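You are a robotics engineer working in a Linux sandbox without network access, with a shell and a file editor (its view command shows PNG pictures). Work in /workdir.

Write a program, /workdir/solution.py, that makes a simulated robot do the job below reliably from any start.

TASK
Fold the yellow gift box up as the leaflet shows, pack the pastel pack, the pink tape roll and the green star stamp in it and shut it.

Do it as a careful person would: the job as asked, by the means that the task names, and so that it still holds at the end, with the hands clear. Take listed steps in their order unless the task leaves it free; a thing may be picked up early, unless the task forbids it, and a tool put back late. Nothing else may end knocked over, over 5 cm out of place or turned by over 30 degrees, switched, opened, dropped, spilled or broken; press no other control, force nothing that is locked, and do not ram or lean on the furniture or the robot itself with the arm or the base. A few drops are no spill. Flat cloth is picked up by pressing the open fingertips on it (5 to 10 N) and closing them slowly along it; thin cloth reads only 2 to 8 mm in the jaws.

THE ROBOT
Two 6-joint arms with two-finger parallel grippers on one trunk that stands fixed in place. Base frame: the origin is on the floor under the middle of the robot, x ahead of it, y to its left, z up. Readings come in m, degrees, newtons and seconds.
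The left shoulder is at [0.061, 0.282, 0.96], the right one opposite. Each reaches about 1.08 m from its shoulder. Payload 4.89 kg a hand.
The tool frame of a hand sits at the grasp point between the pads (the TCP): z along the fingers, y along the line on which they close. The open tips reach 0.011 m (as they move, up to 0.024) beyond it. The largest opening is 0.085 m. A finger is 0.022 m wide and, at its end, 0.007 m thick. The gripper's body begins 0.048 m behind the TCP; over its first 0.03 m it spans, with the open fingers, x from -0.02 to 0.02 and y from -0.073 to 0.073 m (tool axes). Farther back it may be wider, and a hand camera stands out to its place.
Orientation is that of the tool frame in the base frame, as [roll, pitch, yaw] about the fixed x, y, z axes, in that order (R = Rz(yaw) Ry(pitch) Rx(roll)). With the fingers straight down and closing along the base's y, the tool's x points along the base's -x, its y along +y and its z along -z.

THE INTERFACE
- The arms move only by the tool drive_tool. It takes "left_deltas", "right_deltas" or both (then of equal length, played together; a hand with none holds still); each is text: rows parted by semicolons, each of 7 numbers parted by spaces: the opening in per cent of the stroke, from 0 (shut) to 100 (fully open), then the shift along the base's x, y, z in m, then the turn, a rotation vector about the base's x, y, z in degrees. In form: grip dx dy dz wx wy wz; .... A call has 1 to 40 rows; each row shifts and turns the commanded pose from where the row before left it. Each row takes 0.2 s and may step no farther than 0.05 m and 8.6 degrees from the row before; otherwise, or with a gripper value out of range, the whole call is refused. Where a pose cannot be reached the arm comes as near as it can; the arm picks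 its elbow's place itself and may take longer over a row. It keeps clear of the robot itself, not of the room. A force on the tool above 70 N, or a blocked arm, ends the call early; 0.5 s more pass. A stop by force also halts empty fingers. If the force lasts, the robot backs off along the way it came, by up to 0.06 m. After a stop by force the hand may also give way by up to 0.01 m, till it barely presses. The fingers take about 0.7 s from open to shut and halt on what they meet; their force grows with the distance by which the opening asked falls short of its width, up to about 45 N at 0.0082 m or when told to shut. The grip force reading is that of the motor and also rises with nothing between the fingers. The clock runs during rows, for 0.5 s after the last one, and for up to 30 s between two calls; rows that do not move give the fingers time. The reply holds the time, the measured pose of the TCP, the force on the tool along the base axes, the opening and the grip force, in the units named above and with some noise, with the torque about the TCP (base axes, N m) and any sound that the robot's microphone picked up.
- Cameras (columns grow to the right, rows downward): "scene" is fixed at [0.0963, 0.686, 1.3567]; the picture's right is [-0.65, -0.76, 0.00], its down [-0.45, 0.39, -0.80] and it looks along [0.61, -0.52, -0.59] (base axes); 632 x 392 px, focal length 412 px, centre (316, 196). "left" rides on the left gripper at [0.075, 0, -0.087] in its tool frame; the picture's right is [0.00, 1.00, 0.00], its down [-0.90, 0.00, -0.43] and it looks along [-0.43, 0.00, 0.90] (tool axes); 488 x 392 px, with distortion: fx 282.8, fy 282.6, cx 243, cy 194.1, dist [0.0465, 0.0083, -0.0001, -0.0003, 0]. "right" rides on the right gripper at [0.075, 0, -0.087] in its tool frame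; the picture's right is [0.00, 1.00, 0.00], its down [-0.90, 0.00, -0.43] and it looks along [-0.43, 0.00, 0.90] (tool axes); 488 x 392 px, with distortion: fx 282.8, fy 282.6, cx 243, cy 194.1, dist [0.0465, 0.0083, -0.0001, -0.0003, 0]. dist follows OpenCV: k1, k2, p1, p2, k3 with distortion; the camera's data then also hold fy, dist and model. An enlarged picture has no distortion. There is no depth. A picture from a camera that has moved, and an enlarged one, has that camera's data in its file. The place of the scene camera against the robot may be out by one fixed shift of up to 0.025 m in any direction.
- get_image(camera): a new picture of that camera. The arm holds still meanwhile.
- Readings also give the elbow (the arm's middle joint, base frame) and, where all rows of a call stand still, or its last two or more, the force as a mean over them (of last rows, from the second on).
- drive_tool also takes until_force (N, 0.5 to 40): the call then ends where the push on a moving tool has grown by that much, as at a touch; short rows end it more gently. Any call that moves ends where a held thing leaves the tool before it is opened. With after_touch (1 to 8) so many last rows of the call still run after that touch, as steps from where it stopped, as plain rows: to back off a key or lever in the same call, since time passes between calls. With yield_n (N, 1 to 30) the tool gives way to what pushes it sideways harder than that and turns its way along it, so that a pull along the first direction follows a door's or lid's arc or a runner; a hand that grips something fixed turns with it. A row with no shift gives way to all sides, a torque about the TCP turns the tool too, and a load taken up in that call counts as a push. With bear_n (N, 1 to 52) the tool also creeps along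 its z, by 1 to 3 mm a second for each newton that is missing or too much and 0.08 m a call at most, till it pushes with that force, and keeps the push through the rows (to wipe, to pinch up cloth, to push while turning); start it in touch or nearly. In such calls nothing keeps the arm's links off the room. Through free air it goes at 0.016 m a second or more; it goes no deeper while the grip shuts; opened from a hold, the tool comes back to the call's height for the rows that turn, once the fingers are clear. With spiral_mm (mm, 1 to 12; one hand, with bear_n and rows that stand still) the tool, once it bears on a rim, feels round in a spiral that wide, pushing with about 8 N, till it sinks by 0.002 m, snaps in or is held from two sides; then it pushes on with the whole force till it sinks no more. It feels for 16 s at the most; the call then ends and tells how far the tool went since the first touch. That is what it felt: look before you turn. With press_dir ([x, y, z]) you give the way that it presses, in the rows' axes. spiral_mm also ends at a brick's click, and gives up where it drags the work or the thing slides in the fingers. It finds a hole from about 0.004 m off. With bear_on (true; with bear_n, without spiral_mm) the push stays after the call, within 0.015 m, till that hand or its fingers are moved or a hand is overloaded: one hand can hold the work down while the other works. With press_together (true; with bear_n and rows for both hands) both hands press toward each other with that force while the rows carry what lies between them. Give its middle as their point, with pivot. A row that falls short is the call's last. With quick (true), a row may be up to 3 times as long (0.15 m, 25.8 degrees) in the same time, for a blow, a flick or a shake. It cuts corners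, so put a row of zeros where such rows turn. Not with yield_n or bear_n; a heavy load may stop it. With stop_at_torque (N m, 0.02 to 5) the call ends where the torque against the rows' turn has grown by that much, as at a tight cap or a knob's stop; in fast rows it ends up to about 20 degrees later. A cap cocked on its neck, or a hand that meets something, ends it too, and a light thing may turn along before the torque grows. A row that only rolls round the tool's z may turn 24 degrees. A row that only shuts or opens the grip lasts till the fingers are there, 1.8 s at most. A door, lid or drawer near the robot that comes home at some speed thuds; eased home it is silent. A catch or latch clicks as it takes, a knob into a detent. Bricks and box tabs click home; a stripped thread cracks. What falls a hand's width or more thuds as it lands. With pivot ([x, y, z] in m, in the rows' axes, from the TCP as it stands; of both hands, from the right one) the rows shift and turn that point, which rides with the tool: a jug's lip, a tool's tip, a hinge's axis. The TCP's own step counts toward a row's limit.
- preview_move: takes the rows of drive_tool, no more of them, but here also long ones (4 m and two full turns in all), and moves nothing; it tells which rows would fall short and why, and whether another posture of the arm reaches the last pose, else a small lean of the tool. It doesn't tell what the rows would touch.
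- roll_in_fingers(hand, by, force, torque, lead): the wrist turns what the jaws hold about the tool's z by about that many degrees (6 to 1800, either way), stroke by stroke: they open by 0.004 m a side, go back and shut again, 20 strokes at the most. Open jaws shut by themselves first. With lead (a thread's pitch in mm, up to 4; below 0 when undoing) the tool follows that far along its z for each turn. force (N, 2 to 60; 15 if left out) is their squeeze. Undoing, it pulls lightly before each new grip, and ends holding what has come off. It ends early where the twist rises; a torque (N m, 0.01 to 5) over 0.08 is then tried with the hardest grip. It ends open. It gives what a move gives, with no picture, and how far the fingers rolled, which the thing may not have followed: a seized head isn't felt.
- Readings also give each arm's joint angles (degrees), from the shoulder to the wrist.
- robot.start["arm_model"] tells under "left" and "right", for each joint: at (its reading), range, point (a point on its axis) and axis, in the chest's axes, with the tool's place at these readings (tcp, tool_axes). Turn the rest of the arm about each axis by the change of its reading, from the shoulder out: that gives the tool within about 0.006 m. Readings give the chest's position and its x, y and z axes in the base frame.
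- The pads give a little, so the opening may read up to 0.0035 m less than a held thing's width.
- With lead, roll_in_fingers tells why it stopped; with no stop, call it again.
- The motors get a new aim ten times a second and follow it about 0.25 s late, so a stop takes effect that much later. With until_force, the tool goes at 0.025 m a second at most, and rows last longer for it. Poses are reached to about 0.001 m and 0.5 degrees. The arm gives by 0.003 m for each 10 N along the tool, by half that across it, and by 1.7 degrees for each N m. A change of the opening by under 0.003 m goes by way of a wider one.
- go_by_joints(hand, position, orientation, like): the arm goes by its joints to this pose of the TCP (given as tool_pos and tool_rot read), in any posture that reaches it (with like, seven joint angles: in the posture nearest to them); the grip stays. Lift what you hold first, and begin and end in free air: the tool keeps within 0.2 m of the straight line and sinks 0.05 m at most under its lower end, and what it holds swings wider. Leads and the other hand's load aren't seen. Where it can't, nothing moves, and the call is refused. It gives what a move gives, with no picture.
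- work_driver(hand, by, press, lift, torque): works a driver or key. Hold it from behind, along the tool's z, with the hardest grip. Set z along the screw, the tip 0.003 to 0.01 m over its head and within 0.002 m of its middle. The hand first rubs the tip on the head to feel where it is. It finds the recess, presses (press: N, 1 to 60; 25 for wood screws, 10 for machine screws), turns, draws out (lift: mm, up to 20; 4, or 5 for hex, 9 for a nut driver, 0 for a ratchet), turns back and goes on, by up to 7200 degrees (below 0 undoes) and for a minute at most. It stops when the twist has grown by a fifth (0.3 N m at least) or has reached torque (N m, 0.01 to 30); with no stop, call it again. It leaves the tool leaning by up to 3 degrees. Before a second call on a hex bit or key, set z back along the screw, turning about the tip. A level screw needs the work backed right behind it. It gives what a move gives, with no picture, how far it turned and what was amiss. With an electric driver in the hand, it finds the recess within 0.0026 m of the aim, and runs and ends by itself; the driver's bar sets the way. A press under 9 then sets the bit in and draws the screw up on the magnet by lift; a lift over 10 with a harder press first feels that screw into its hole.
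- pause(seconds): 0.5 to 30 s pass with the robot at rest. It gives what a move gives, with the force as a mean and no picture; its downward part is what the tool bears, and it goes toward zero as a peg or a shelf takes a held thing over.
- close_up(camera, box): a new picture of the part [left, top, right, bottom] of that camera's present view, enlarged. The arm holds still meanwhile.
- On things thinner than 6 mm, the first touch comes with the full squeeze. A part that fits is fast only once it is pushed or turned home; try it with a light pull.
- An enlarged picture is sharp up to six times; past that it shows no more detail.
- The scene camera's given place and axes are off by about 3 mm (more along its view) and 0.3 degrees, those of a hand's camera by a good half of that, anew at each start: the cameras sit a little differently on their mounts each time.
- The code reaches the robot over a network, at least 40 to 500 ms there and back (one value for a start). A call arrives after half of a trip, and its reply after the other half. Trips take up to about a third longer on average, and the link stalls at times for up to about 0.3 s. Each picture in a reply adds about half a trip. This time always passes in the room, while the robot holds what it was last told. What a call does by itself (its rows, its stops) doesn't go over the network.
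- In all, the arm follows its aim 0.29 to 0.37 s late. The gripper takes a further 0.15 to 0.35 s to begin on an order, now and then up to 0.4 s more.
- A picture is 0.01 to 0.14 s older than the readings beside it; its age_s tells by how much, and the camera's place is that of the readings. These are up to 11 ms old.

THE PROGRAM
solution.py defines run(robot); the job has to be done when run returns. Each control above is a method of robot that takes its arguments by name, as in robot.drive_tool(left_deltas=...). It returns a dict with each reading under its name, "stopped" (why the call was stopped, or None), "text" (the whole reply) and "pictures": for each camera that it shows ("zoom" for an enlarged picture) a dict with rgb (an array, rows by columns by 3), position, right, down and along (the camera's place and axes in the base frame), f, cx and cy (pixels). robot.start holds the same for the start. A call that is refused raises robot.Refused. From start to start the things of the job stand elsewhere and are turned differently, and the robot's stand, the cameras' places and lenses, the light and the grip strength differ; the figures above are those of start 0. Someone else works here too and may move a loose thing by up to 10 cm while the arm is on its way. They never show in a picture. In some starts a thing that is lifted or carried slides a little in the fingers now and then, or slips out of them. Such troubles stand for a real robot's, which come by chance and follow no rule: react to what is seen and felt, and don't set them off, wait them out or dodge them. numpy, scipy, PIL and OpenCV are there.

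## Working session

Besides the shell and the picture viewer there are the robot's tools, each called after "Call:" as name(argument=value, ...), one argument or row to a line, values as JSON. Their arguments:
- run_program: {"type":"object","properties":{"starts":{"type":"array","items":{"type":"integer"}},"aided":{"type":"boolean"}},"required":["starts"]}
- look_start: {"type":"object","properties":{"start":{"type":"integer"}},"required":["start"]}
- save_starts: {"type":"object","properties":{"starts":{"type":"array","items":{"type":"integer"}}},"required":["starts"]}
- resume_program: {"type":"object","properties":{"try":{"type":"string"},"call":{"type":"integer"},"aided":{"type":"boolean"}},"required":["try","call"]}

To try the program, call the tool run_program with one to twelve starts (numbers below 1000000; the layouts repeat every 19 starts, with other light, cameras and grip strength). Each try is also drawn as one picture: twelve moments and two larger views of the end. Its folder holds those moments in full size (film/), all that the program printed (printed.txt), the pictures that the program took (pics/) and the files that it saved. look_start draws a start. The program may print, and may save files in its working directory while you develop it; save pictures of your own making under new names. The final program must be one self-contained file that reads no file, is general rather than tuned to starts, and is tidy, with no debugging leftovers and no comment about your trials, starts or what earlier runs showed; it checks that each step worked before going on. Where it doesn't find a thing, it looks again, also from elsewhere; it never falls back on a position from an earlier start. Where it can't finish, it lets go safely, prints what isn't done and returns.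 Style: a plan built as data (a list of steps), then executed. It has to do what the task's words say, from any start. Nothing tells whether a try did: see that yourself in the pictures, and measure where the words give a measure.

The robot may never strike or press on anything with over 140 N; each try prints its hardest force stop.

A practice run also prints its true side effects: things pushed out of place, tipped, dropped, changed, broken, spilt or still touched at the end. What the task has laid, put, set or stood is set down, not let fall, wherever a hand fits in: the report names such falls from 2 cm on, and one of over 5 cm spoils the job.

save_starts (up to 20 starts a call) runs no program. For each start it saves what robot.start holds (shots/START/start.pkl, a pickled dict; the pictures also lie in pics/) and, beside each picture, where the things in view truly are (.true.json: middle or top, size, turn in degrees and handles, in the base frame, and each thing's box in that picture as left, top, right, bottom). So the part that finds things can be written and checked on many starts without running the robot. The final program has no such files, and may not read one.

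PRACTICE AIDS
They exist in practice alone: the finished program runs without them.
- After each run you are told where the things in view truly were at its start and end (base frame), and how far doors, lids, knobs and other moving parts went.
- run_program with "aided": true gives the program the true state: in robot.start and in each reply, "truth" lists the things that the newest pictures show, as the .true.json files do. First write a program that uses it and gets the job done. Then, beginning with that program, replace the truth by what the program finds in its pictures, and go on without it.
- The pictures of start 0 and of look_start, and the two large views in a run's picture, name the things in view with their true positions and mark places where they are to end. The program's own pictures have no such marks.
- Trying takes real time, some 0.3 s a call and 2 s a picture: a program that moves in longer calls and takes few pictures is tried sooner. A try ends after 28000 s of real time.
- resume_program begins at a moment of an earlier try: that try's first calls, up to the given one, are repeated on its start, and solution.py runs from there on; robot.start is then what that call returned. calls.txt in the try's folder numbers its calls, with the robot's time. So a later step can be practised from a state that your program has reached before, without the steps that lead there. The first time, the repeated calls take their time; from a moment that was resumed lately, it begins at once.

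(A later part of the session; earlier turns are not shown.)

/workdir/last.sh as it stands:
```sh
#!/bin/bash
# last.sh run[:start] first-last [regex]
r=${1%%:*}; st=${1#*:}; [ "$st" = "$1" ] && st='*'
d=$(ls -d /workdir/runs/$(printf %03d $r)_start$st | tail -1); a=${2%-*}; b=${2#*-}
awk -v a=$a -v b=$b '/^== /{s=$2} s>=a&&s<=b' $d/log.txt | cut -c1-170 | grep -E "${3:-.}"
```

Call:
run_program(
  starts=[40,42,44,48,49,51,52,53],
  aided=true,
)

```text
start 40: the program ran to its end; ended at 692 s after 278 calls; force stops 0; side effects: none; picture: runs/047_start40/film.png
truly, at the start (base frame, m): yellow gift box middle [0.78, 0.273, 0.741], turned -10.0 degrees; pastel pack middle [0.703, -0.067, 0.754], turned 90.0 degrees; yellow gift box inside top [0.78, 0.275, 0.743], turned -10.0 degrees; pink tape roll middle [0.795, -0.058, 0.754], turned 84.0 degrees; green star stamp middle [0.853, -0.102, 0.755], turned 72.0 degrees; yellow gift box left side middle [0.654, 0.295, 0.741], turned to 0.0 degrees (shut 90.0, open 0.0); yellow face cloth middle [0.741, -0.37, 0.755]; yellow gift box left back ear middle [0.675, 0.415, 0.741], turned to 0.0 degrees (shut 90.0, open 0.0); yellow gift box left front ear middle [0.634, 0.174, 0.741], turned to -0.0 degrees (shut 90.0, open 0.0); wooden board middle [0.768, -0.075, 0.745], turned 84.0 degrees; yellow gift box back wall middle [0.8, 0.394, 0.741], turned to -0.0 degrees (shut 90.0, open 0.0); yellow gift box front wall middle [0.759, 0.153, 0.741], turned to -0.0 degrees (shut 90.0, open 0.0); yellow gift box left lid wing middle [0.705, 0.532, 0.741], turned to 0.0 degrees (shut 90.0, open 0.0); yellow gift box wall top middle [0.754, 0.124, 0.741], turned to -0.0 degrees (shut 90.0,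 open 0.0); yellow gift box inner wall middle [0.749, 0.096, 0.741], turned to 0.0 degrees (shut 90.0, open 0.0); yellow gift box lid middle [0.82, 0.509, 0.741], turned to 0.0 degrees (shut 90.0, open 0.0)
truly, at the end (base frame, m): yellow gift box middle [0.715, 0.204, 0.741], turned 13.0 degrees; pastel pack middle [0.711, 0.251, 0.751], turned 102.0 degrees; yellow gift box inside top [0.715, 0.205, 0.743], turned 13.0 degrees; pink tape roll middle [0.677, 0.174, 0.751], turned 65.0 degrees; green star stamp middle [0.731, 0.185, 0.752], turned 103.0 degrees; yellow gift box lid flap middle [0.694, 0.3, 0.966], turned to 77.9 degrees (shut 90.0, open 0.0); yellow gift box lid middle [0.688, 0.326, 0.872], turned to 44.2 degrees (shut 90.0, open 0.0); yellow gift box left lid wing middle [0.599, 0.285, 0.874], turned to 94.8 degrees (shut 90.0, open 0.0); yellow gift box right lid wing middle [0.786, 0.327, 0.874], turned to 93.3 degrees (shut 90.0, open 0.0); yellow gift box back wall middle [0.69, 0.314, 0.761], turned to 49.0 degrees (shut 90.0, open 0.0); yellow gift box left back ear middle [0.624, 0.279, 0.767], turned to 89.9 degrees (shut 90.0, open 0.0); yellow gift box right back ear middle [0.766, 0.311, 0.767], turned to 88.7 degrees (shut 90.0, open 0.0); yellow gift box wall top middle [0.736, 0.113, 0.792], turned to 94.5 degrees (shut 90.0, open 0.0); yellow gift box front wall middle [0.737, 0.109, 0.767], turned to 89.5 degrees (shut 90.0, open 0.0); yellow gift box inner wall middle [0.735, 0.116, 0.767], turned to 84.6 degrees (shut 90.0, open 0.0); yellow gift box left side middle [0.617, 0.181, 0.767], turned to 90.5 degrees (shut 90.0, open 0.0)
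truly, parts that move: yellow gift box left side turns from 90 (shut) to 0 (open) degrees: 0 at the start, 0 to 154.5 on the way, 90.5 at the end; yellow gift box left back ear turns from 90 (shut) to 0 (open) degrees: 0 at the start, -57.6 to 160 on the way, 89.9 at the end; yellow gift box left front ear turns from 90 (shut) to 0 (open) degrees: -0 at the start, -57.7 to 153.4 on the way, 89.6 at the end; yellow gift box back wall turns from 90 (shut) to 0 (open) degrees: -0 at the start, -0.5 to 90.6 on the way, 49 at the end; yellow gift box front wall turns from 90 (shut) to 0 (open) degrees: -0 at the start, -0.1 to 90.5 on the way, 89.5 at the end; yellow gift box left lid wing turns from 90 (shut) to 0 (open) degrees: 0 at the start, -0.4 to 164.8 on the way, 94.8 at the end; yellow gift box wall top turns from 90 (shut) to 0 (open) degrees: -0 at the start, -0 to 97.4 on the way, 94.5 at the end; yellow gift box inner wall turns from 90 (shut) to 0 (open) degrees: 0 at the start, 0 to 110.5 on the way, 84.6 at the end
SUMMARY t692 rt1375 ["'shut lid': lid did not go down", "'shut lid': lid did not go down", "'shut lid': lid did not go down", 'GAVE UP']

start 42: the program ran to its end; ended at 617 s after 234 calls; force stops 0; side effects: none; picture: runs/047_start42/film.png
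truly, at the start (base frame, m): yellow gift box middle [0.764, 0.204, 0.741], turned -5.0 degrees; pastel pack middle [0.832, -0.2, 0.754], turned -127.0 degrees; yellow gift box inside top [0.764, 0.206, 0.743], turned -5.0 degrees; pink tape roll middle [0.753, -0.154, 0.754], turned -133.0 degrees; green star stamp middle [0.733, -0.083, 0.755], turned -145.0 degrees; yellow face cloth middle [0.791, -0.42, 0.755]; wooden board middle [0.785, -0.156, 0.745], turned -133.0 degrees; yellow gift box left side middle [0.638, 0.215, 0.741], turned to 0.0 degrees (shut 90.0, open 0.0); blue face cloth middle [0.754, -0.595, 0.755]; yellow gift box left front ear middle [0.627, 0.093, 0.741], turned to -0.0 degrees (shut 90.0, open 0.0); red sock middle [1.017, -0.331, 0.744]; yellow gift box left back ear middle [0.649, 0.337, 0.741], turned to 0.0 degrees (shut 90.0, open 0.0); yellow gift box front wall middle [0.753, 0.082, 0.741], turned to -0.0 degrees (shut 90.0, open 0.0); yellow gift box inner wall middle [0.748, 0.025, 0.741], turned to 0.0 degrees (shut 90.0, open 0.0); yellow gift box wall top middle [0.751, 0.053, 0.741], turned to -0.0 degrees (shut 90.0, open 0.0); green face cloth middle [1.01, -0.564, 0.755]
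truly, at the end (base frame, m): yellow gift box wall top middle [0.739, 0.09, 0.793], turned to 87.8 degrees (shut 90.0, open 0.0); yellow gift box front wall middle [0.74, 0.087, 0.767], turned to 89.4 degrees (shut 90.0, open 0.0); yellow gift box inner wall middle [0.738, 0.094, 0.768], turned to 91.4 degrees (shut 90.0, open 0.0); yellow gift box lid flap middle [0.737, 0.098, 0.769], turned to 86.6 degrees (shut 90.0, open 0.0); yellow gift box lid middle [0.717, 0.188, 0.791], turned to 93.1 degrees (shut 90.0, open 0.0); yellow gift box left lid wing middle [0.624, 0.164, 0.771], turned to 93.5 degrees (shut 90.0, open 0.0); yellow gift box right lid wing middle [0.811, 0.206, 0.771], turned to 92.5 degrees (shut 90.0, open 0.0); yellow gift box left side middle [0.619, 0.159, 0.767], turned to 89.9 degrees (shut 90.0, open 0.0); yellow gift box right side middle [0.817, 0.204, 0.767], turned to 89.5 degrees (shut 90.0, open 0.0); yellow gift box back wall middle [0.696, 0.276, 0.767], turned to 87.6 degrees (shut 90.0, open 0.0); wooden board middle [0.785, -0.156, 0.745], turned -133.0 degrees; leaflet middle [1.125, 0.273, 0.873], turned -79.0 degrees
truly, parts that move: yellow gift box left side turns from 90 (shut) to 0 (open) degrees: 0 at the start, 0 to 154.5 on the way, 89.9 at the end; yellow gift box left front ear turns from 90 (shut) to 0 (open) degrees: -0 at the start, -57.6 to 153.1 on the way, 89.6 at the end; yellow gift box left back ear turns from 90 (shut) to 0 (open) degrees: 0 at the start, -57.6 to 157.3 on the way, 89.8 at the end; yellow gift box front wall turns from 90 (shut) to 0 (open) degrees: -0 at the start, -0 to 90.6 on the way, 89.4 at the end; yellow gift box inner wall turns from 90 (shut) to 0 (open) degrees: 0 at the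 start, 0 to 110.3 on the way, 91.4 at the end; yellow gift box wall top turns from 90 (shut) to 0 (open) degrees: -0 at the start, -0 to 98.1 on the way, 87.8 at the end; yellow gift box back wall turns from 90 (shut) to 0 (open) degrees: -0 at the start, -0.2 to 90.6 on the way, 87.6 at the end; yellow gift box lid turns from 90 (shut) to 0 (open) degrees: 0 at the start, -1.4 to 93.1 on the way, 93.1 at the end
SUMMARY t617 rt1111 []

start 44: the program ran to its end; ended at 699 s after 256 calls; force stops 0; side effects: none; picture: runs/047_start44/film.png
truly, at the start (base frame, m): yellow gift box middle [0.774, 0.257, 0.741], turned -18.0 degrees; pastel pack middle [0.701, -0.241, 0.754], turned 174.0 degrees; yellow gift box inside top [0.775, 0.259, 0.743], turned -18.0 degrees; pink tape roll middle [0.699, -0.149, 0.754], turned 168.0 degrees; green star stamp middle [0.749, -0.095, 0.755], turned 156.0 degrees; yellow gift box left side middle [0.653, 0.297, 0.741], turned to 0.0 degrees (shut 90.0, open 0.0); yellow gift box left back ear middle [0.692, 0.413, 0.741], turned to 0.0 degrees (shut 90.0, open 0.0); wooden board middle [0.714, -0.177, 0.745], turned 168.0 degrees; yellow gift box left front ear middle [0.615, 0.181, 0.741], turned to -0.0 degrees (shut 90.0, open 0.0); yellow gift box back wall middle [0.812, 0.373, 0.741], turned to -0.0 degrees (shut 90.0, open 0.0); yellow gift box front wall middle [0.736, 0.141, 0.741], turned to -0.0 degrees (shut 90.0, open 0.0); yellow gift box wall top middle [0.726, 0.114, 0.741], turned to -0.0 degrees (shut 90.0, open 0.0); yellow gift box inner wall middle [0.718, 0.087, 0.741], turned to 0.0 degrees (shut 90.0, open 0.0); yellow gift box right side middle [0.895, 0.217, 0.741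], turned to 0.0 degrees (shut 90.0, open 0.0); yellow gift box right back ear middle [0.933, 0.333, 0.741], turned to 0.0 degrees (shut 90.0, open 0.0); yellow gift box right front ear middle [0.856, 0.101, 0.741], turned to -0.0 degrees (shut 90.0, open 0.0)
truly, at the end (base frame, m): yellow gift box middle [0.716, 0.193, 0.741], turned 13.0 degrees; yellow gift box wall top middle [0.737, 0.102, 0.792], turned to 91.4 degrees (shut 90.0, open 0.0); yellow gift box lid flap middle [0.735, 0.11, 0.775], turned to 88.1 degrees (shut 90.0, open 0.0); yellow gift box front wall middle [0.738, 0.098, 0.767], turned to 89.4 degrees (shut 90.0, open 0.0); yellow gift box inner wall middle [0.736, 0.105, 0.767], turned to 87.8 degrees (shut 90.0, open 0.0); yellow gift box lid middle [0.715, 0.2, 0.794], turned to 91.4 degrees (shut 90.0, open 0.0); yellow gift box right lid wing middle [0.808, 0.217, 0.774], turned to 97.2 degrees (shut 90.0, open 0.0); yellow gift box left lid wing middle [0.622, 0.175, 0.774], turned to 93.5 degrees (shut 90.0, open 0.0); yellow gift box right side middle [0.815, 0.215, 0.767], turned to 89.4 degrees (shut 90.0, open 0.0); yellow gift box left side middle [0.618, 0.171, 0.767], turned to 90.8 degrees (shut 90.0, open 0.0); yellow gift box back wall middle [0.695, 0.288, 0.767], turned to 87.5 degrees (shut 90.0, open 0.0); wooden board middle [0.714, -0.177, 0.745], turned 168.0 degrees; leaflet middle [1.073, 0.27, 0.873], turned -95.0 degrees
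truly, parts that move: yellow gift box left side turns from 90 (shut) to 0 (open) degrees: 0 at the start, 0 to 155.5 on the way, 90.8 at the end; yellow gift box left back ear turns from 90 (shut) to 0 (open) degrees: 0 at the start, -61.2 to 158.1 on the way, 90 at the end; yellow gift box left front ear turns from 90 (shut) to 0 (open) degrees: -0 at the start, -61.2 to 153.1 on the way, 89.6 at the end; yellow gift box back wall turns from 90 (shut) to 0 (open) degrees: -0 at the start, -0.2 to 90.6 on the way, 87.5 at the end; yellow gift box front wall turns from 90 (shut) to 0 (open) degrees: -0 at the start, -0 to 90.6 on the way, 89.4 at the end; yellow gift box wall top turns from 90 (shut) to 0 (open) degrees: -0 at the start, -0 to 97.3 on the way, 91.4 at the end; yellow gift box inner wall turns from 90 (shut) to 0 (open) degrees: 0 at the start, 0 to 106.6 on the way, 87.8 at the end; yellow gift box right side turns from 90 (shut) to 0 (open) degrees: 0 at the start, 0 to 150.6 on the way, 89.4 at the end
SUMMARY t698 rt1248 ["'shut lid': lid did not go down"]

start 48: the program ran to its end; ended at 590 s after 238 calls; force stops 0; side effects: none; picture: runs/047_start48/film.png
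truly, at the start (base frame, m): yellow gift box middle [0.719, 0.244, 0.741], turned 4.0 degrees; pastel pack middle [0.668, -0.173, 0.754], turned 138.0 degrees; yellow gift box inside top [0.719, 0.246, 0.743], turned 4.0 degrees; pink tape roll middle [0.721, -0.098, 0.754], turned 132.0 degrees; green star stamp middle [0.793, -0.083, 0.755], turned 120.0 degrees; yellow gift box back wall middle [0.711, 0.366, 0.741], turned to -0.0 degrees (shut 90.0, open 0.0); yellow gift box left back ear middle [0.584, 0.357, 0.741], turned to 0.0 degrees (shut 90.0, open 0.0); yellow gift box lid middle [0.703, 0.483, 0.741], turned to 0.0 degrees (shut 90.0, open 0.0); yellow gift box left lid wing middle [0.586, 0.478, 0.741], turned to 0.0 degrees (shut 90.0, open 0.0); yellow gift box left side middle [0.592, 0.235, 0.741], turned to 0.0 degrees (shut 90.0, open 0.0); yellow gift box right back ear middle [0.837, 0.374, 0.741], turned to 0.0 degrees (shut 90.0, open 0.0); yellow gift box right lid wing middle [0.819, 0.494, 0.741], turned to 0.0 degrees (shut 90.0, open 0.0); yellow gift box lid flap middle [0.695, 0.595, 0.741], turned to 0.0 degrees (shut 90.0, open 0.0); yellow gift box right side middle [0.846, 0.253, 0.741], turned to 0.0 degrees (shut 90.0, open 0.0); wooden board middle [0.716, -0.129, 0.745], turned 132.0 degrees; yellow gift box front wall middle [0.727, 0.122, 0.741], turned to -0.0 degrees (shut 90.0, open 0.0)
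truly, at the end (base frame, m): yellow gift box wall top middle [0.694, 0.088, 0.793], turned to 82.9 degrees (shut 90.0, open 0.0); yellow gift box front wall middle [0.695, 0.085, 0.767], turned to 89.5 degrees (shut 90.0, open 0.0); yellow gift box lid middle [0.673, 0.185, 0.789], turned to 92.6 degrees (shut 90.0, open 0.0); yellow gift box left lid wing middle [0.581, 0.162, 0.769], turned to 96.2 degrees (shut 90.0, open 0.0); yellow gift box right lid wing middle [0.767, 0.202, 0.769], turned to 96.6 degrees (shut 90.0, open 0.0); yellow gift box left side middle [0.575, 0.158, 0.767], turned to 89.5 degrees (shut 90.0, open 0.0); yellow gift box right side middle [0.774, 0.201, 0.767], turned to 89.5 degrees (shut 90.0, open 0.0); yellow gift box back wall middle [0.654, 0.274, 0.767], turned to 89.4 degrees (shut 90.0, open 0.0); wooden board middle [0.716, -0.129, 0.745], turned 132.0 degrees; leaflet middle [1.078, 0.283, 0.873], turned -81.0 degrees
truly, parts that move: yellow gift box back wall turns from 90 (shut) to 0 (open) degrees: -0 at the start, -0.2 to 90.6 on the way, 89.4 at the end; yellow gift box left back ear turns from 90 (shut) to 0 (open) degrees: 0 at the start, -48.6 to 153 on the way, 89.6 at the end; yellow gift box lid turns from 90 (shut) to 0 (open) degrees: 0 at the start, -1.4 to 92.6 on the way, 92.6 at the end; yellow gift box left lid wing turns from 90 (shut) to 0 (open) degrees: 0 at the start, 0 to 163.7 on the way, 96.2 at the end; yellow gift box left side turns from 90 (shut) to 0 (open) degrees: 0 at the start, 0 to 151.9 on the way, 89.5 at the end; yellow gift box right back ear turns from 90 (shut) to 0 (open) degrees: 0 at the start, -31 to 160.1 on the way, 92.1 at the end; yellow gift box right lid wing turns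 from 90 (shut) to 0 (open) degrees: 0 at the start, 0 to 164.7 on the way, 96.6 at the end; yellow gift box lid flap turns from 90 (shut) to 0 (open) degrees: 0 at the start, -5.4 to 134.2 on the way, 87.5 at the end
SUMMARY t590 rt1106 []

start 49: the program ran to its end; ended at 651 s after 235 calls; force stops 0; side effects: none; picture: runs/047_start49/film.png
truly, at the start (base frame, m): yellow gift box middle [0.821, 0.201, 0.741], turned 1.0 degrees; pastel pack middle [0.742, -0.244, 0.754], turned -164.0 degrees; yellow gift box inside top [0.821, 0.203, 0.743], turned 1.0 degrees; pink tape roll middle [0.706, -0.159, 0.754], turned -170.0 degrees; green star stamp middle [0.732, -0.091, 0.755], turned 178.0 degrees; wooden board middle [0.73, -0.18, 0.745], turned -170.0 degrees; yellow gift box left side middle [0.693, 0.199, 0.741], turned to 0.0 degrees (shut 90.0, open 0.0); yellow gift box left back ear middle [0.692, 0.321, 0.741], turned to 0.0 degrees (shut 90.0, open 0.0); yellow gift box left front ear middle [0.695, 0.077, 0.741], turned to -0.0 degrees (shut 90.0, open 0.0); yellow gift box back wall middle [0.819, 0.324, 0.741], turned to -0.0 degrees (shut 90.0, open 0.0); yellow gift box left lid wing middle [0.7, 0.442, 0.741], turned to 0.0 degrees (shut 90.0, open 0.0); yellow face cloth middle [0.791, -0.47, 0.755]; yellow gift box inner wall middle [0.823, 0.022, 0.741], turned to 0.0 degrees (shut 90.0, open 0.0); yellow gift box front wall middle [0.822, 0.079, 0.741], turned to -0.0 degrees (shut 90.0, open 0.0); yellow gift box wall top middle [0.823, 0.05, 0.741], turned to -0.0 degrees (shut 90.0, open 0.0); yellow gift box lid middle [0.817, 0.441, 0.741], turned to 0.0 degrees (shut 90.0, open 0.0)
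truly, at the end (base frame, m): yellow gift box middle [0.713, 0.18, 0.741], turned 13.0 degrees; yellow gift box wall top middle [0.735, 0.089, 0.793], turned to 89.3 degrees (shut 90.0, open 0.0); yellow gift box lid flap middle [0.733, 0.097, 0.776], turned to 88.4 degrees (shut 90.0, open 0.0); yellow gift box front wall middle [0.735, 0.085, 0.767], turned to 89.4 degrees (shut 90.0, open 0.0); yellow gift box lid middle [0.712, 0.187, 0.795], turned to 91.1 degrees (shut 90.0, open 0.0); yellow gift box right lid wing middle [0.805, 0.205, 0.775], turned to 94.7 degrees (shut 90.0, open 0.0); yellow gift box left lid wing middle [0.619, 0.161, 0.775], turned to 92.9 degrees (shut 90.0, open 0.0); yellow gift box right side middle [0.812, 0.203, 0.767], turned to 89.5 degrees (shut 90.0, open 0.0); yellow gift box left side middle [0.614, 0.156, 0.767], turned to 89.9 degrees (shut 90.0, open 0.0); yellow gift box back wall middle [0.691, 0.275, 0.767], turned to 87.4 degrees (shut 90.0, open 0.0); wooden board middle [0.73, -0.18, 0.745], turned -170.0 degrees; leaflet middle [1.101, 0.194, 0.873], turned -90.0 degrees
truly, parts that move: yellow gift box left side turns from 90 (shut) to 0 (open) degrees: 0 at the start, 0 to 153.7 on the way, 89.9 at the end; yellow gift box left back ear turns from 90 (shut) to 0 (open) degrees: 0 at the start, -55.1 to 154.2 on the way, 89.4 at the end; yellow gift box left front ear turns from 90 (shut) to 0 (open) degrees: -0 at the start, -55.2 to 155.4 on the way, 89.6 at the end; yellow gift box back wall turns from 90 (shut) to 0 (open) degrees: -0 at the start, -0.6 to 90.5 on the way, 87.4 at the end; yellow gift box left lid wing turns from 90 (shut) to 0 (open) degrees: 0 at the start, -0.5 to 157.9 on the way,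 92.9 at the end; yellow gift box inner wall turns from 90 (shut) to 0 (open) degrees: 0 at the start, 0 to 108.7 on the way, 89.9 at the end; yellow gift box front wall turns from 90 (shut) to 0 (open) degrees: -0 at the start, -0.1 to 90.6 on the way, 89.4 at the end; yellow gift box wall top turns from 90 (shut) to 0 (open) degrees: -0 at the start, -0 to 97.4 on the way, 89.3 at the end
SUMMARY t651 rt1127 []

start 51: the program ran to its end; ended at 690 s after 272 calls; force stops 0; side effects: none; picture: runs/047_start51/film.png
truly, at the start (base frame, m): yellow gift box middle [0.695, 0.188, 0.741], turned 1.0 degrees; pastel pack middle [0.778, -0.142, 0.754], turned 94.0 degrees; yellow gift box inside top [0.695, 0.19, 0.743], turned 1.0 degrees; pink tape roll middle [0.869, -0.124, 0.754], turned 88.0 degrees; green star stamp middle [0.931, -0.164, 0.755], turned 76.0 degrees; yellow gift box left back ear middle [0.566, 0.308, 0.741], turned to 0.0 degrees (shut 90.0, open 0.0); yellow gift box left side middle [0.568, 0.186, 0.741], turned to -0.0 degrees (shut 90.0, open 0.0); yellow gift box back wall middle [0.693, 0.31, 0.741], turned to -0.0 degrees (shut 90.0, open 0.0); yellow gift box left lid wing middle [0.575, 0.429, 0.741], turned to 0.0 degrees (shut 90.0, open 0.0); yellow gift box lid middle [0.692, 0.427, 0.741], turned to 0.0 degrees (shut 90.0, open 0.0); yellow gift box left front ear middle [0.569, 0.064, 0.741], turned to -0.0 degrees (shut 90.0, open 0.0); yellow gift box right back ear middle [0.82, 0.311, 0.741], turned to 0.0 degrees (shut 90.0, open 0.0); yellow gift box front wall middle [0.696, 0.066, 0.741], turned to -0.0 degrees (shut 90.0, open 0.0); yellow gift box right side middle [0.822, 0.189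, 0.741], turned to 0.0 degrees (shut 90.0, open 0.0); yellow gift box inner wall middle [0.697, 0.008, 0.741], turned to 0.0 degrees (shut 90.0, open 0.0); yellow gift box lid flap middle [0.691, 0.54, 0.741], turned to 0.0 degrees (shut 90.0, open 0.0)
truly, at the end (base frame, m): yellow gift box middle [0.649, 0.183, 0.741], turned 13.0 degrees; pastel pack middle [0.645, 0.226, 0.751], turned 103.0 degrees; yellow gift box inside top [0.649, 0.184, 0.743], turned 13.0 degrees; pink tape roll middle [0.613, 0.149, 0.751], turned 88.0 degrees; green star stamp middle [0.665, 0.162, 0.752], turned 103.0 degrees; yellow gift box lid flap middle [0.626, 0.279, 0.966], turned to 77.7 degrees (shut 90.0, open 0.0); yellow gift box lid middle [0.62, 0.304, 0.871], turned to 44.1 degrees (shut 90.0, open 0.0); yellow gift box right lid wing middle [0.715, 0.307, 0.874], turned to 101.1 degrees (shut 90.0, open 0.0); yellow gift box left lid wing middle [0.532, 0.263, 0.874], turned to 94.4 degrees (shut 90.0, open 0.0); yellow gift box back wall middle [0.623, 0.293, 0.761], turned to 48.9 degrees (shut 90.0, open 0.0); yellow gift box left back ear middle [0.557, 0.256, 0.767], turned to 89.7 degrees (shut 90.0, open 0.0); yellow gift box right back ear middle [0.699, 0.291, 0.767], turned to 88.8 degrees (shut 90.0, open 0.0); yellow gift box wall top middle [0.671, 0.092, 0.792], turned to 93.9 degrees (shut 90.0, open 0.0); yellow gift box front wall middle [0.672, 0.088, 0.767], turned to 89.5 degrees (shut 90.0, open 0.0); yellow gift box inner wall middle [0.67, 0.095, 0.767], turned to 85.2 degrees (shut 90.0, open 0.0); yellow gift box left side middle [0.551, 0.159, 0.767], turned to 90.0 degrees (shut 90.0, open 0.0)
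truly, parts that move: yellow gift box left back ear turns from 90 (shut) to 0 (open) degrees: 0 at the start, -57.4 to 158.8 on the way, 89.7 at the end; yellow gift box left side turns from 90 (shut) to 0 (open) degrees: -0 at the start, -0.1 to 154.4 on the way, 90 at the end; yellow gift box back wall turns from 90 (shut) to 0 (open) degrees: -0 at the start, -0.1 to 90.6 on the way, 48.9 at the end; yellow gift box left lid wing turns from 90 (shut) to 0 (open) degrees: 0 at the start, -0.2 to 160.4 on the way, 94.4 at the end; yellow gift box lid turns from 90 (shut) to 0 (open) degrees: 0 at the start, -1.4 to 76.4 on the way, 44.1 at the end; yellow gift box left front ear turns from 90 (shut) to 0 (open) degrees: -0 at the start, -57.5 to 154.3 on the way, 89.6 at the end; yellow gift box right back ear turns from 90 (shut) to 0 (open) degrees: 0 at the start, -51.7 to 157.9 on the way, 88.8 at the end; yellow gift box front wall turns from 90 (shut) to 0 (open) degrees: -0 at the start, -0.1 to 90.5 on the way, 89.5 at the end
SUMMARY t690 rt1230 ["'shut lid': lid did not go down", "'shut lid': a hand fell short of its pose", "'shut lid': tuck flap caught on front wall", 'GAVE UP']

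start 52: the program ran to its end; ended at 746 s after 276 calls; force stops 0; side effects: none; picture: runs/047_start52/film.png
truly, at the start (base frame, m): yellow gift box middle [0.787, 0.127, 0.741], turned -1.0 degrees; pastel pack middle [0.858, -0.157, 0.754], turned -75.0 degrees; yellow gift box inside top [0.787, 0.129, 0.743], turned -1.0 degrees; pink tape roll middle [0.772, -0.191, 0.754], turned -81.0 degrees; green star stamp middle [0.704, -0.163, 0.755], turned -93.0 degrees; yellow gift box left side middle [0.66, 0.129, 0.741], turned to 0.0 degrees (shut 90.0, open 0.0); yellow gift box left back ear middle [0.662, 0.251, 0.741], turned to 0.0 degrees (shut 90.0, open 0.0); yellow gift box left front ear middle [0.658, 0.007, 0.741], turned to -0.0 degrees (shut 90.0, open 0.0); yellow gift box left lid wing middle [0.674, 0.372, 0.741], turned to 0.0 degrees (shut 90.0, open 0.0); yellow gift box back wall middle [0.789, 0.249, 0.741], turned to -0.0 degrees (shut 90.0, open 0.0); wooden board middle [0.794, -0.167, 0.745], turned -81.0 degrees; yellow gift box front wall middle [0.785, 0.005, 0.741], turned to -0.0 degrees (shut 90.0, open 0.0); yellow face cloth middle [0.791, -0.52, 0.755]; yellow gift box lid middle [0.791, 0.366, 0.741], turned to 0.0 degrees (shut 90.0, open 0.0); yellow gift box wall top middle [0.784, -0.024, 0.741], turned to -0.0 degrees (shut 90.0, open 0.0); yellow gift box inner wall middle [0.783, -0.053, 0.741], turned to -0.0 degrees (shut 90.0, open 0.0)
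truly, at the end (base frame, m): yellow gift box middle [0.717, 0.18, 0.741], turned 12.0 degrees; yellow gift box wall top middle [0.737, 0.089, 0.793], turned to 89.6 degrees (shut 90.0, open 0.0); yellow gift box front wall middle [0.738, 0.086, 0.767], turned to 89.4 degrees (shut 90.0, open 0.0); yellow gift box inner wall middle [0.736, 0.093, 0.767], turned to 89.6 degrees (shut 90.0, open 0.0); yellow gift box lid middle [0.716, 0.185, 0.789], turned to 92.1 degrees (shut 90.0, open 0.0); yellow gift box left lid wing middle [0.624, 0.162, 0.769], turned to 96.4 degrees (shut 90.0, open 0.0); yellow gift box right lid wing middle [0.809, 0.203, 0.769], turned to 94.7 degrees (shut 90.0, open 0.0); yellow gift box left side middle [0.618, 0.159, 0.767], turned to 89.8 degrees (shut 90.0, open 0.0); yellow gift box right side middle [0.816, 0.202, 0.767], turned to 89.4 degrees (shut 90.0, open 0.0); yellow gift box back wall middle [0.696, 0.275, 0.767], turned to 90.0 degrees (shut 90.0, open 0.0); leaflet middle [1.11, 0.176, 0.873], turned -104.0 degrees
truly, parts that move: yellow gift box left side turns from 90 (shut) to 0 (open) degrees: 0 at the start, 0 to 154.4 on the way, 89.8 at the end; yellow gift box left back ear turns from 90 (shut) to 0 (open) degrees: 0 at the start, -57.2 to 157.9 on the way, 90.3 at the end; yellow gift box left front ear turns from 90 (shut) to 0 (open) degrees: -0 at the start, -57.3 to 151.3 on the way, 89.6 at the end; yellow gift box left lid wing turns from 90 (shut) to 0 (open) degrees: 0 at the start, -0.4 to 163.2 on the way, 96.4 at the end; yellow gift box back wall turns from 90 (shut) to 0 (open) degrees: -0 at the start, -0 to 90.6 on the way, 90 at the end; yellow gift box front wall turns from 90 (shut) to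 0 (open) degrees: -0 at the start, -0.1 to 90.5 on the way, 89.4 at the end; yellow gift box lid turns from 90 (shut) to 0 (open) degrees: 0 at the start, -1.4 to 92.1 on the way, 92.1 at the end; yellow gift box wall top turns from 90 (shut) to 0 (open) degrees: -0 at the start, -0 to 97.3 on the way, 89.6 at the end
SUMMARY t745 rt1355 ["'pack pastel pack': pastel pack slipped out of fingers", "'shut lid': lid did not go down"]

start 53: the program ran to its end; ended at 414 s after 167 calls; force stops 0; side effects: none; picture: runs/047_start53/film.png
truly, at the start (base frame, m): yellow gift box middle [0.816, 0.216, 0.741], turned 2.0 degrees; pastel pack middle [0.841, -0.188, 0.754], turned -38.0 degrees; yellow gift box inside top [0.816, 0.218, 0.743], turned 2.0 degrees; pink tape roll middle [0.793, -0.267, 0.754], turned -44.0 degrees; green star stamp middle [0.722, -0.286, 0.755], turned -56.0 degrees; yellow gift box left back ear middle [0.684, 0.333, 0.741], turned to 0.0 degrees (shut 90.0, open 0.0); yellow gift box left side middle [0.689, 0.212, 0.741], turned to 0.0 degrees (shut 90.0, open 0.0); yellow gift box left lid wing middle [0.69, 0.455, 0.741], turned to 0.0 degrees (shut 90.0, open 0.0); yellow gift box left front ear middle [0.693, 0.089, 0.741], turned to -0.0 degrees (shut 90.0, open 0.0); yellow gift box back wall middle [0.811, 0.338, 0.741], turned to -0.0 degrees (shut 90.0, open 0.0); yellow gift box lid middle [0.807, 0.455, 0.741], turned to 0.0 degrees (shut 90.0, open 0.0); yellow gift box front wall middle [0.82, 0.094, 0.741], turned to -0.0 degrees (shut 90.0, open 0.0); wooden board middle [0.796, -0.235, 0.745], turned -44.0 degrees; yellow gift box wall top middle [0.821, 0.065, 0.741], turned to -0.0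 degrees (shut 90.0, open 0.0)
truly, at the end (base frame, m): yellow gift box middle [0.71, 0.172, 0.741], turned 12.0 degrees; yellow gift box inside top [0.71, 0.173, 0.743], turned 12.0 degrees; pink tape roll middle [0.793, -0.267, 0.754], turned -44.0 degrees; green star stamp middle [0.722, -0.286, 0.755], turned -56.0 degrees; yellow gift box lid flap middle [0.645, 0.464, 0.896], turned to -2.2 degrees (shut 90.0, open 0.0); yellow gift box wall top middle [0.73, 0.08, 0.793], turned to 87.0 degrees (shut 90.0, open 0.0); yellow gift box left side middle [0.611, 0.15, 0.767], turned to 91.3 degrees (shut 90.0, open 0.0); yellow gift box lid middle [0.665, 0.377, 0.827], turned to 3.4 degrees (shut 90.0, open 0.0); yellow gift box inner wall middle [0.729, 0.084, 0.768], turned to 92.2 degrees (shut 90.0, open 0.0); yellow gift box front wall middle [0.731, 0.077, 0.767], turned to 89.4 degrees (shut 90.0, open 0.0); yellow gift box left lid wing middle [0.56, 0.346, 0.843], turned to 56.0 degrees (shut 90.0, open 0.0); yellow gift box right lid wing middle [0.778, 0.405, 0.829], turned to 0.1 degrees (shut 90.0, open 0.0); yellow gift box left back ear middle [0.619, 0.247, 0.766], turned to 89.3 degrees (shut 90.0, open 0.0); yellow gift box right side middle [0.809, 0.194, 0.767], turned to 89.2 degrees (shut 90.0, open 0.0); yellow gift box right back ear middle [0.762, 0.277, 0.767], turned to 93.5 degrees (shut 90.0, open 0.0); yellow gift box back wall middle [0.685, 0.287, 0.756], turned to 34.8 degrees (shut 90.0, open 0.0)
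truly, parts that move: yellow gift box left back ear turns from 90 (shut) to 0 (open) degrees: 0 at the start, -62.6 to 155 on the way, 89.3 at the end; yellow gift box left side turns from 90 (shut) to 0 (open) degrees: 0 at the start, 0 to 156 on the way, 91.3 at the end; yellow gift box left lid wing turns from 90 (shut) to 0 (open) degrees: 0 at the start, 0 to 102.8 on the way, 56 at the end; yellow gift box left front ear turns from 90 (shut) to 0 (open) degrees: -0 at the start, -62.6 to 153.3 on the way, 89.6 at the end; yellow gift box back wall turns from 90 (shut) to 0 (open) degrees: -0 at the start, -0 to 37 on the way, 34.8 at the end; yellow gift box lid turns from 90 (shut) to 0 (open) degrees: 0 at the start, -1.3 to 17.3 on the way, 3.4 at the end; yellow gift box front wall turns from 90 (shut) to 0 (open) degrees: -0 at the start, -0.1 to 90.5 on the way, 89.4 at the end; yellow gift box wall top turns from 90 (shut) to 0 (open) degrees: -0 at the start, -0 to 97.5 on the way, 87 at the end
SUMMARY t414 rt815 ["'fold near wing in': box is not to be seen", "'fold near wing in': a hand fell short of its pose", "'fold near wing in': a hand fell short of its pose", 'GAVE UP']
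```

```bash
cd /workdir; for s in 40 44 51 42 49; do echo start $s; ./last.sh 47:$s 19-19 | cut -c1-150 | head -32; done
```

```text
start 40
== 19 shut the lid #215 t520
> look r moved7.8 206/0.87 #218 err[-0.4 -3 0.1] +0.1 | fwg=93
#219 t535 r[1 -95.4 51.7] F[-4 -2 16] w0.0
#222 t549 l[-1.8 34.1 89.6] F[-0 2 1] w0.1
#223 t551 l[-1.3 18.3 87.4] F[1 2 0] w0.1
#224 t553 r[1.8 -96.9 52.5] F[-1 -2 18] w0.0
#225 t554 l[-1.9 13.9 74.8] F[-5 6 17] w0.1
#227 t558 l[-1.4 13.7 74.9] F[-3 -0 6] w0.1 TOUCH
Trouble in 'shut the lid': the lid did not go down
#229 t565 l[-1.2 13.7 75] F[-1 0 7] w0.1
> look l moved6.3 78/0.46 83/0.49 97/0.82 96/0.79 #236 err[-0.9 2.7 0.1] -0.1 bw~53 l~43 | bw=51 iw=85 nbe=90 l=45 wt=94
== 19 shut the lid #236 t578
> look r moved7.7 182/0.79 186/0.81 169/0.74 180/0.79 #239 err[-0.5 -4.3 0.1] +0.1 bw~56 l~36 | l=45
#240 t593 r[-0 -95.1 51.2] F[-3 -2 16] w0.0
#243 t606 l[-0.2 33.3 87.7] F[1 0 0] w0.1
#244 t607 l[-0.3 17.4 85.2] F[-0 1 1] w0.1
#245 t608 r[0.5 -96.2 51.8] F[-2 -3 18] w0.0
#246 t610 l[-0.8 14.4 75.2] F[-5 6 20] w0.1
#248 t614 l[0.4 14.3 75.9] F[-2 1 6] w0.1 TOUCH
Trouble in 'shut the lid': the lid did not go down
#250 t621 l[0.6 14.2 75.9] F[-1 2 5] w0.1
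> look l moved6.7 78/0.44 83/0.49 102/0.71 102/0.74 #257 err[-0.6 1.4 0.1] -0.2 bw~50 l~44 | bw=49 l=44 fbe=89
== 19 shut the lid #257 t635
> look r moved7.0 177/0.76 178/0.77 175/0.77 178/0.76 #260 err[-0.2 -4.4 0.1] +0.1 bw~50 l~43 | l=44
#261 t650 r[1.5 -95.4 51.1] F[-3 -2 15] w0.0
#264 t663 l[-0.4 32.9 89.3] F[0 2 -0] w0.1
#265 t664 l[0.5 17.3 87] F[-0 1 0] w0.1
#266 t666 r[2.4 -96.2 51.9] F[-4 -4 18] w0.0
#267 t667 l[0.3 13.1 75.4] F[-3 4 17] w0.1
#269 t671 l[1.1 13.2 76] F[-2 1 6] w0.1 TOUCH
Trouble in 'shut the lid': the lid did not go down
#271 t678 l[1.2 13.1 76.1] F[-1 1 5] w0.1
start 44
== 19 shut the lid #217 t569
> look r moved8.1 212/0.91 #220 err[0.1 -3.2 -0.1] -0.1 | fwg=97
#221 t584 r[1.7 -95.4 51.8] F[-4 -2 18] w0.1
#223 t594 l[-0.3 94.3 81.8] F[-1 4 0] w0.1
#224 t598 l[-0.6 32.7 89.1] F[-0 2 1] w0.1
#225 t599 l[0 17.1 85.8] F[-0 1 1] w0.1
#226 t601 r[2.5 -96.3 52.4] F[-1 -4 19] w0.1
#227 t602 l[0.3 13.3 74.7] F[-3 7 16] w0.1
#229 t607 l[0.9 13.7 75.4] F[-2 2 6] w0.1 TOUCH
Trouble in 'shut the lid': the lid did not go down
#231 t614 l[1.1 13.4 75.6] F[-1 1 6] w0.1
> look l moved6.2 79/0.41 49/0.25 94/0.71 95/0.72 #238 err[-0.6 1.1 -0.1] -0.5 bw~53 l~41 | bw=51 iw=88 l=45 wt=92
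== 19 shut the lid #238 t628
> look r moved6.6 195/0.87 #241 err[0.3 -3.2 -0.1] -0.1 bw~53 l~41 | l=45
#242 t644 r[0.6 -95.4 52.1] F[-4 -3 18] w0.1
#245 t657 l[-0.5 32 88.1] F[-0 0 1] w0.1
#246 t659 l[-0.5 16.8 85.5] F[0 2 1] w0.1
#247 t660 r[1.3 -96 52.5] F[-4 -3 20] w0.1
#248 t662 l[-0.3 10.6 67.7] F[-0 1 1] w0.1
#250 t666 l[0.2 9.7 53.3] F[1 -0 16] w0.1
> look l moved6.0 186/0.93 #254 err[-0.1 2.1 -0.1] -0.3 bw~89 l~92 | l=91 lf=88
> end #256 err[-0.1 2.1 -0.1] +0.1 l~92 bw~89 | bw=88 l=91 fbe=90
SUMMARY t698 rt1248 ["'shut lid': lid did not go down"]
start 51
== 19 shut the lid #222 t564
> look r moved5.0 201/0.87 #225 err[-0.2 -3.8 -0.1] +0.3 | fwg=101
#226 t578 r[0.4 -94.3 51.8] F[-3 -0 16] w0.0
#228 t588 l[-0.5 94.1 83.2] F[-0 5 1] w0.0
#229 t591 l[-1.6 32.1 88.8] F[-1 1 1] w0.0
#230 t593 l[-1.2 16 86.5] F[-0 1 1] w0.0
#231 t594 r[1.1 -95.4 52.5] F[-4 -3 18] w0.0
#232 t596 l[-1.1 12.1 75.1] F[-7 6 21] w0.0
#234 t600 l[-0.4 12 75.6] F[-4 2 7] w0.0 TOUCH
Trouble in 'shut the lid': the lid did not go down
#236 t607 l[0.1 11.9 75.7] F[-2 1 5] w0.0
> look l moved244.1 62/0.29 127/0.65 104/0.89 105/0.89 #243 err[124.9 -53 -0.1] -50.8 bw~137 l~130 | bw=51 iw=85 nbe=90 l=45 wt=94
== 19 shut the lid #243 t620
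#244 t624 l[-117.4 211 260.1] F[0 -0 1] w0.0 left hand out of reach, approached as far as the arm can: row 7 (row 7: joint 3 at its end (1 is at the s
Trouble in 'shut the lid': a hand fell short of its pose
#246 t627 l[-118.4 211.7 261.7] F[-0 -0 0] w0.0 left hand out of reach, approached as far as the arm can: row 1 (row 1: joint 3 at its end (1 is at th
The left hand could not draw back all the way: a hand fell short of its pose
> look l moved242.7 3/0.02 90/0.50 1/0.01 117/0.64 4/0.02 96/0.81 93/0.78 #253 err[1.2 -1.3 -0.1] +0.3 bw~54 l~98 | l=45 fbe=89
== 19 shut the lid #253 t640
> look r moved3.1 150/0.57 147/0.56 178/0.80 176/0.79 #256 err[0.9 -4.3 -0.1] +0.3 bw~52 l~42 | l=45
#257 t654 r[-1.3 -94.1 51.6] F[-4 -2 16] w0.0
#260 t668 l[-1.2 31.2 88.3] F[-0 -0 -0] w0.0
#261 t669 l[-1.4 15.3 86.3] F[0 1 0] w0.0
#262 t670 r[-0.5 -95.2 52.4] F[-2 -1 19] w0.0
#263 t672 l[-0.8 12.3 76] F[-2 3 6] w0.0 TOUCH
#264 t674 r[0.5 -94.8 52.3] F[-7 -2 21] w0.0
Trouble in 'shut the lid': the tuck flap caught on the front wall
#265 t676 l[-0.7 12.2 76.2] F[1 3 3] w0.0
#267 t680 l[-0.9 48.7 277.9] F[-1 -0 0] w0.0 LAG l 4.0 0.5
#268 t682 r[0.7 -95 52.2] F[-4 -2 21] w0.0
> look l moved6.1 65/0.30 45/0.23 114/0.83 118/0.83 #272 err[0 0.9 -0.1] -0.2 bw~51 l~43 | bw=49 l=44
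SUMMARY t690 rt1230 ["'shut lid': lid did not go down", "'shut lid': a hand fell short of its pose", "'shut lid': tuck flap caught on front wall", 'GA
start 42
== 19 shut the lid #216 t548
> look r moved5.3 209/0.89 #219 err[-1.2 -2.3 0.1] +0.2 | fwg=92
#220 t563 r[-1.4 -94.3 52.8] F[-4 -3 18] w0.1
#222 t573 l[-0.1 93.6 83.6] F[-2 3 0] w0.2
#223 t577 l[-0.9 32.6 88.7] F[-1 2 0] w0.2
#224 t578 l[-0.8 18.9 86.2] F[0 2 1] w0.2
#225 t580 r[-0.4 -94.8 52.7] F[-4 -2 17] w0.1
#226 t581 l[-1.1 10.5 69.5] F[-0 2 2] w0.2
#228 t586 l[-0.1 9.9 53.1] F[-1 -1 11] w0.2
> look l moved3.8 190/0.92 #232 err[-2.2 0.7 0.1] -0.1 bw~88 l~92 | l=93 lf=87
> end #234 err[-2.2 0.7 0.1] +0.0 l~92 bw~88 | bw=88 l=93 fbe=90
SUMMARY t617 rt1111 []
start 49
== 19 shut the lid #217 t578
> look r moved5.0 204/0.86 #220 err[0.3 -2.3 0.2] +0.4 | fwg=95
#221 t595 r[0.7 -95.5 52.3] F[-5 -3 18] w0.3
#224 t609 l[-0.4 30.9 89.5] F[1 1 2] w0.1
#225 t610 l[-1 15.9 86.6] F[1 2 0] w0.1
#226 t612 r[1.7 -96.4 52.2] F[-3 -2 20] w0.3
#227 t614 l[-1.3 10.7 67.8] F[0 0 2] w0.1
#229 t618 l[-0.9 8.8 53] F[-3 1 10] w0.1
#231 t626 l[-2.9 8 112.4] F[-0 -0 -0] w0.1 r[0.7 -107.6 110.2] F[-1 0 0] w0.3 LAG l 4.2 0.2
> look l moved3.9 159/0.86 #233 err[-1.6 1.7 0.2] +0.4 bw~88 l~92 | l=91 lf=88
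> end #235 err[-1.6 1.7 0.2] +0.2 l~92 bw~88 | bw=87 l=91 fbe=89
SUMMARY t651 rt1127 []
```

```bash
cd /workdir; ./last.sh 47:53 12-13 | cut -c1-260;  grep -h LAG runs/047*/log.txt | cut -c1-100 | head; for s in 40 42 44 48 49 51 52; do ./last.sh 47:$s 13-14 'wg~| w(4|5).\.' | cut -c1-90| sed 's/> look l//' | tr '\n' ' '; echo; done
```

```text
== 12 raise the back wall and the lid #110 t292
#112 t298 r[1.3 -97.5 17.4] F[-1 -0 2] w9.6
#114 t300 r[1.3 -94.8 16.9] F[-0 -0 2] w9.6
> look l moved0.8 89/0.68 88/0.67 86/0.66 #119 err[1.1 0.9 -0.1] +0.3 bw~30 l~6 | l=3
== 13 fold the near wing in #119 t317
> look l moved0.8 94/0.70 #121 err[0.9 0.3 -0.1] +0.1 | bw=32
#122 t327 r[-4.6 -19.5 3] F[1 -1 33] w0.0
#123 t329 r[-4.5 -19.5 2.9] F[-4 -1 41] w0.0
#124 t330 r[-4.5 -19.6 2.9] F[-2 2 46] w0.0
#126 t337 l[-122.4 257.4 117] F[-0 -0 0] w2.5
#127 t338 l[-122.4 257.5 116.8] F[-1 -1 1] w2.5
#128 t344 l[-104 242.6 137.5] F[-1 -0 -1] w2.5
> look l moved0.0 64/0.44 61/0.42 73/0.57 59/0.45 97/0.42 98/0.42 119/0.53 119/0.54 61/0.49 61/0.48 74/0.57 #140 err[-0.1 0.5 -0.1] +0.1 nwg~94 | bw=37 lf=-2
Trouble in 'fold the near wing in': the box is not to be seen
#144 t379 r[-4.3 -19.6 2.9] F[0 -0 46] w0.0
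#147 t388 l[1 173.6 269.8] F[-1 0 -0] w0.0 left hand out of reach, approached as far as the arm can: row 11 (row 11: joint 6 at its end (1 is at the shoulder); short by 0
#148 t388 l[0.6 174.6 269.6] F[0 1 -0] w0.0 left hand out of reach, approached as far as the arm can: row 1 (row 1: joint 6 at its end (1 is at the shoulder); short by 0.
#149 t390 l[0.6 174.5 269.6] F[1 0 0] w0.0 left hand out of reach, approached as far as the arm can: row 1 (row 1: joint 6 at its end (1 is at the shoulder); short by 0.0
#150 t390 l[0.8 175.6 269.8] F[0 1 0] w0.0 left hand out of reach, approached as far as the arm can: row 1 (row 1: joint 6 at its end (1 is at the shoulder); short by 0.0
#151 t391 l[0.6 176.6 268.7] F[1 0 -0] w0.0 left hand out of reach, approached as far as the arm can: row 1 (row 1: joint 6 at its end (1 is at the shoulder); short by 0.
> look l moved0.0 #151 err[-0.1 0.5 -0.1] +0.1 nwg~94 |
== 13 fold the near wing in #151 t391
#152 t392 l[0.5 176.6 268.7] F[1 1 0] w0.0 left hand out of reach, approached as far as the arm can: row 2 (row 2: joint 6 at its end (1 is at the shoulder); short by 0.0
Trouble in 'fold the near wing in': a hand fell short of its pose
#159 t402 l[0.8 178.5 328.1] F[-1 0 0] w0.0 left hand out of reach, approached as far as the arm can: row 2 (row 2: joint 6 at its end (1 is at the shoulder); short by 0.
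> look l moved0.0 #159 err[-0.1 0.5 -0.1] +0.1 nwg~94 |
== 13 fold the near wing in #159 t402
#160 t404 l[0.6 179.4 327.9] F[-0 -0 0] w0.0 left hand out of reach, approached as far as the arm can: row 2 (row 2: joint 6 at its end (1 is at the shoulder); short by 0
Trouble in 'fold the near wing in': a hand fell short of its pose
#167 t414 l[1 180.8 385.9] F[0 0 -0] w0.0 left hand out of reach, approached as far as the arm can: row 2 (row 2: joint 6 at its end (1 is at the shoulder); short by 0.01
> look l moved0.0 #167 err[-0.1 0.5 -0.1] +0.1 nwg~94 |
SUMMARY t414 rt815 ["'fold near wing in': box is not to be seen", "'fold near wing in': a hand fell short of its pose", "'fold near wing in': a hand fell short of its pos
#35 t80 r[-17.2 -44.8 115.2] F[1 1 -0] w0.1 LAG r 4.3 0.2
#53 t139 l[3.2 148.9 227.1] F[-0 0 -0] w0.0 LAG l 4.4 0.2
#60 t158 r[-53.8 -129.4 114.8] F[0 0 -0] w0.1 LAG r 4.5 0.2
#66 t176 l[73.9 -119.3 86.4] F[-1 -0 0] w0.0 LAG l 4.9 0.2
#90 t253 r[-73.8 -131.8 223.9] F[1 -0 1] w0.1 LAG r 5.8 0.2
#99 t280 r[8.8 -92.4 19.3] F[-0 0 0] w29.6 right hand out of reach, approached as far as the arm can
#101 t285 r[-0.4 -87.2 70.2] F[0 0 0] w0.0 heard: click, click LAG r 5.1 0.4
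#102 t287 r[-69.7 -125.3 219.3] F[-1 -0 0] w0.0 LAG r 4.7 0.5
#106 t300 l[4.3 149.2 228.8] F[0 -0 1] w0.0 LAG l 4.6 0.2
#107 t303 r[18.7 -154 15] F[0 1 2] w9.5 LAG r 4.2 0.5
#128 t346 l[-91.1 257 119.1] F[-3 -1 -0] w50.1  moved0.3 129/0.91 #135 err[-1.9 1.4 0.1] -0.3 nwg~95 | #141 t384 l[89.9 258 117.8] F[3 -0 -0] w49.9  moved1.0 126/0.89 #148 err[-1.2 1.1 0.1] -0.3 fwg~94 | 
#127 t361 l[-143.9 257.6 118.8] F[1 -0 0] w49.9 LAG l 4.3 0.3 #128 t364 l[-86.6 253.5 117.8] F[-4 1 1] w49.9 #132 t375 l[-86.3 253.1 118.1] F[0 0 1] w50.0 LAG l 4.1 0.2 #133 t377 l[-129.7 214.2 172.6] F[0 -0 -0] w50.0 LAG l 5.0 0.1  moved3.5 125/0.90 #135 err[-1 -0.1 0.1] -0.2 nwg~94 | #140 t399 l[152 258.3 117.8] F[0 0 -0] w50.1 LAG l 4.3 0.2 #141 t401 l[94.2 254.9 118.5] F[3 -1 0] w50.1 #145 t414 l[94 254.7 118.9] F[1 0 0] w49.6 LAG l 4.7 0.4 #146 t416 l[135.7 212.9 173.7] F[-1 0 -1] w49.6 LAG l 5.0 0.4  moved0.9 126/0.91 #148 err[-1.1 0.3 0.1] -0.4 fwg~94 | 
#129 t376 l[-90.3 256 118.3] F[-3 -1 -0] w49.8  moved0.9 128/0.91 #135 err[0.3 2.1 -0.1] -0.3 nwg~94 | #141 t413 l[89.6 256.2 117.5] F[3 -1 0] w50.0  moved1.3 120/0.88 #148 err[-0.5 1.5 -0.1] -0.2 fwg~97 | 
#128 t347 l[-86.9 256.7 118.7] F[-2 -1 -0] w50.1  moved1.8 125/0.88 #135 err[-0.4 -0.6 -0.1] -0.2 nwg~96 | #141 t382 l[92.4 255.5 120.2] F[3 -0 -1] w50.1  moved0.4 127/0.89 #148 err[-0.4 -0.9 -0.1] +0.1 fwg~98 | 
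#130 t384 l[-92.3 252.8 116.6] F[-3 -0 -1] w49.6 #134 t396 l[-91.9 252.9 117.7] F[-1 -0 0] w49.4 LAG l 4.0 0.4  moved1.9 122/0.89 #137 err[-1 1.8 0.2] -0.1 nwg~94 | #143 t424 l[89.6 254.4 117.1] F[4 -0 -0] w49.9 #148 t438 l[130.3 215 171.5] F[-1 1 -0] w49.9 LAG l 5.1 0.5  moved1.0 124/0.89 #150 err[-1.5 1.8 0.2] -0.2 fwg~95 | 
#136 t382 l[-88.2 260.2 119.9] F[-1 -0 -1] w49.7 LAG l 4.8 0.7 #137 t384 l[-131.2 220 172.8] F[-0 -0 0] w49.7 LAG l 4.3 0.4  moved1.8 131/0.93 #139 err[-0.1 -1.1 -0.1] -0.1 nwg~95 | #145 t410 l[90.5 260.2 119] F[2 -0 -0] w50.2 LAG l 4.6 0.3 #149 t421 l[90.3 261.6 120.1] F[0 1 -1] w50.1 LAG l 6.1 0.5  moved2.4 112/0.82 124/0.89 122/0.88 #152 err[-1.3 -1.4 -0.1] +0.1 fwg~99 | 
 moved1.1 135/0.96 #138 err[-0.5 -0.1 -0.2] -0.4 nwg~96 | #144 t423 l[91.1 254.6 117.9] F[3 -1 0] w50.0  moved1.0 131/0.93 #151 err[-1.2 0 -0.2] -0.2 fwg~95 | 
```

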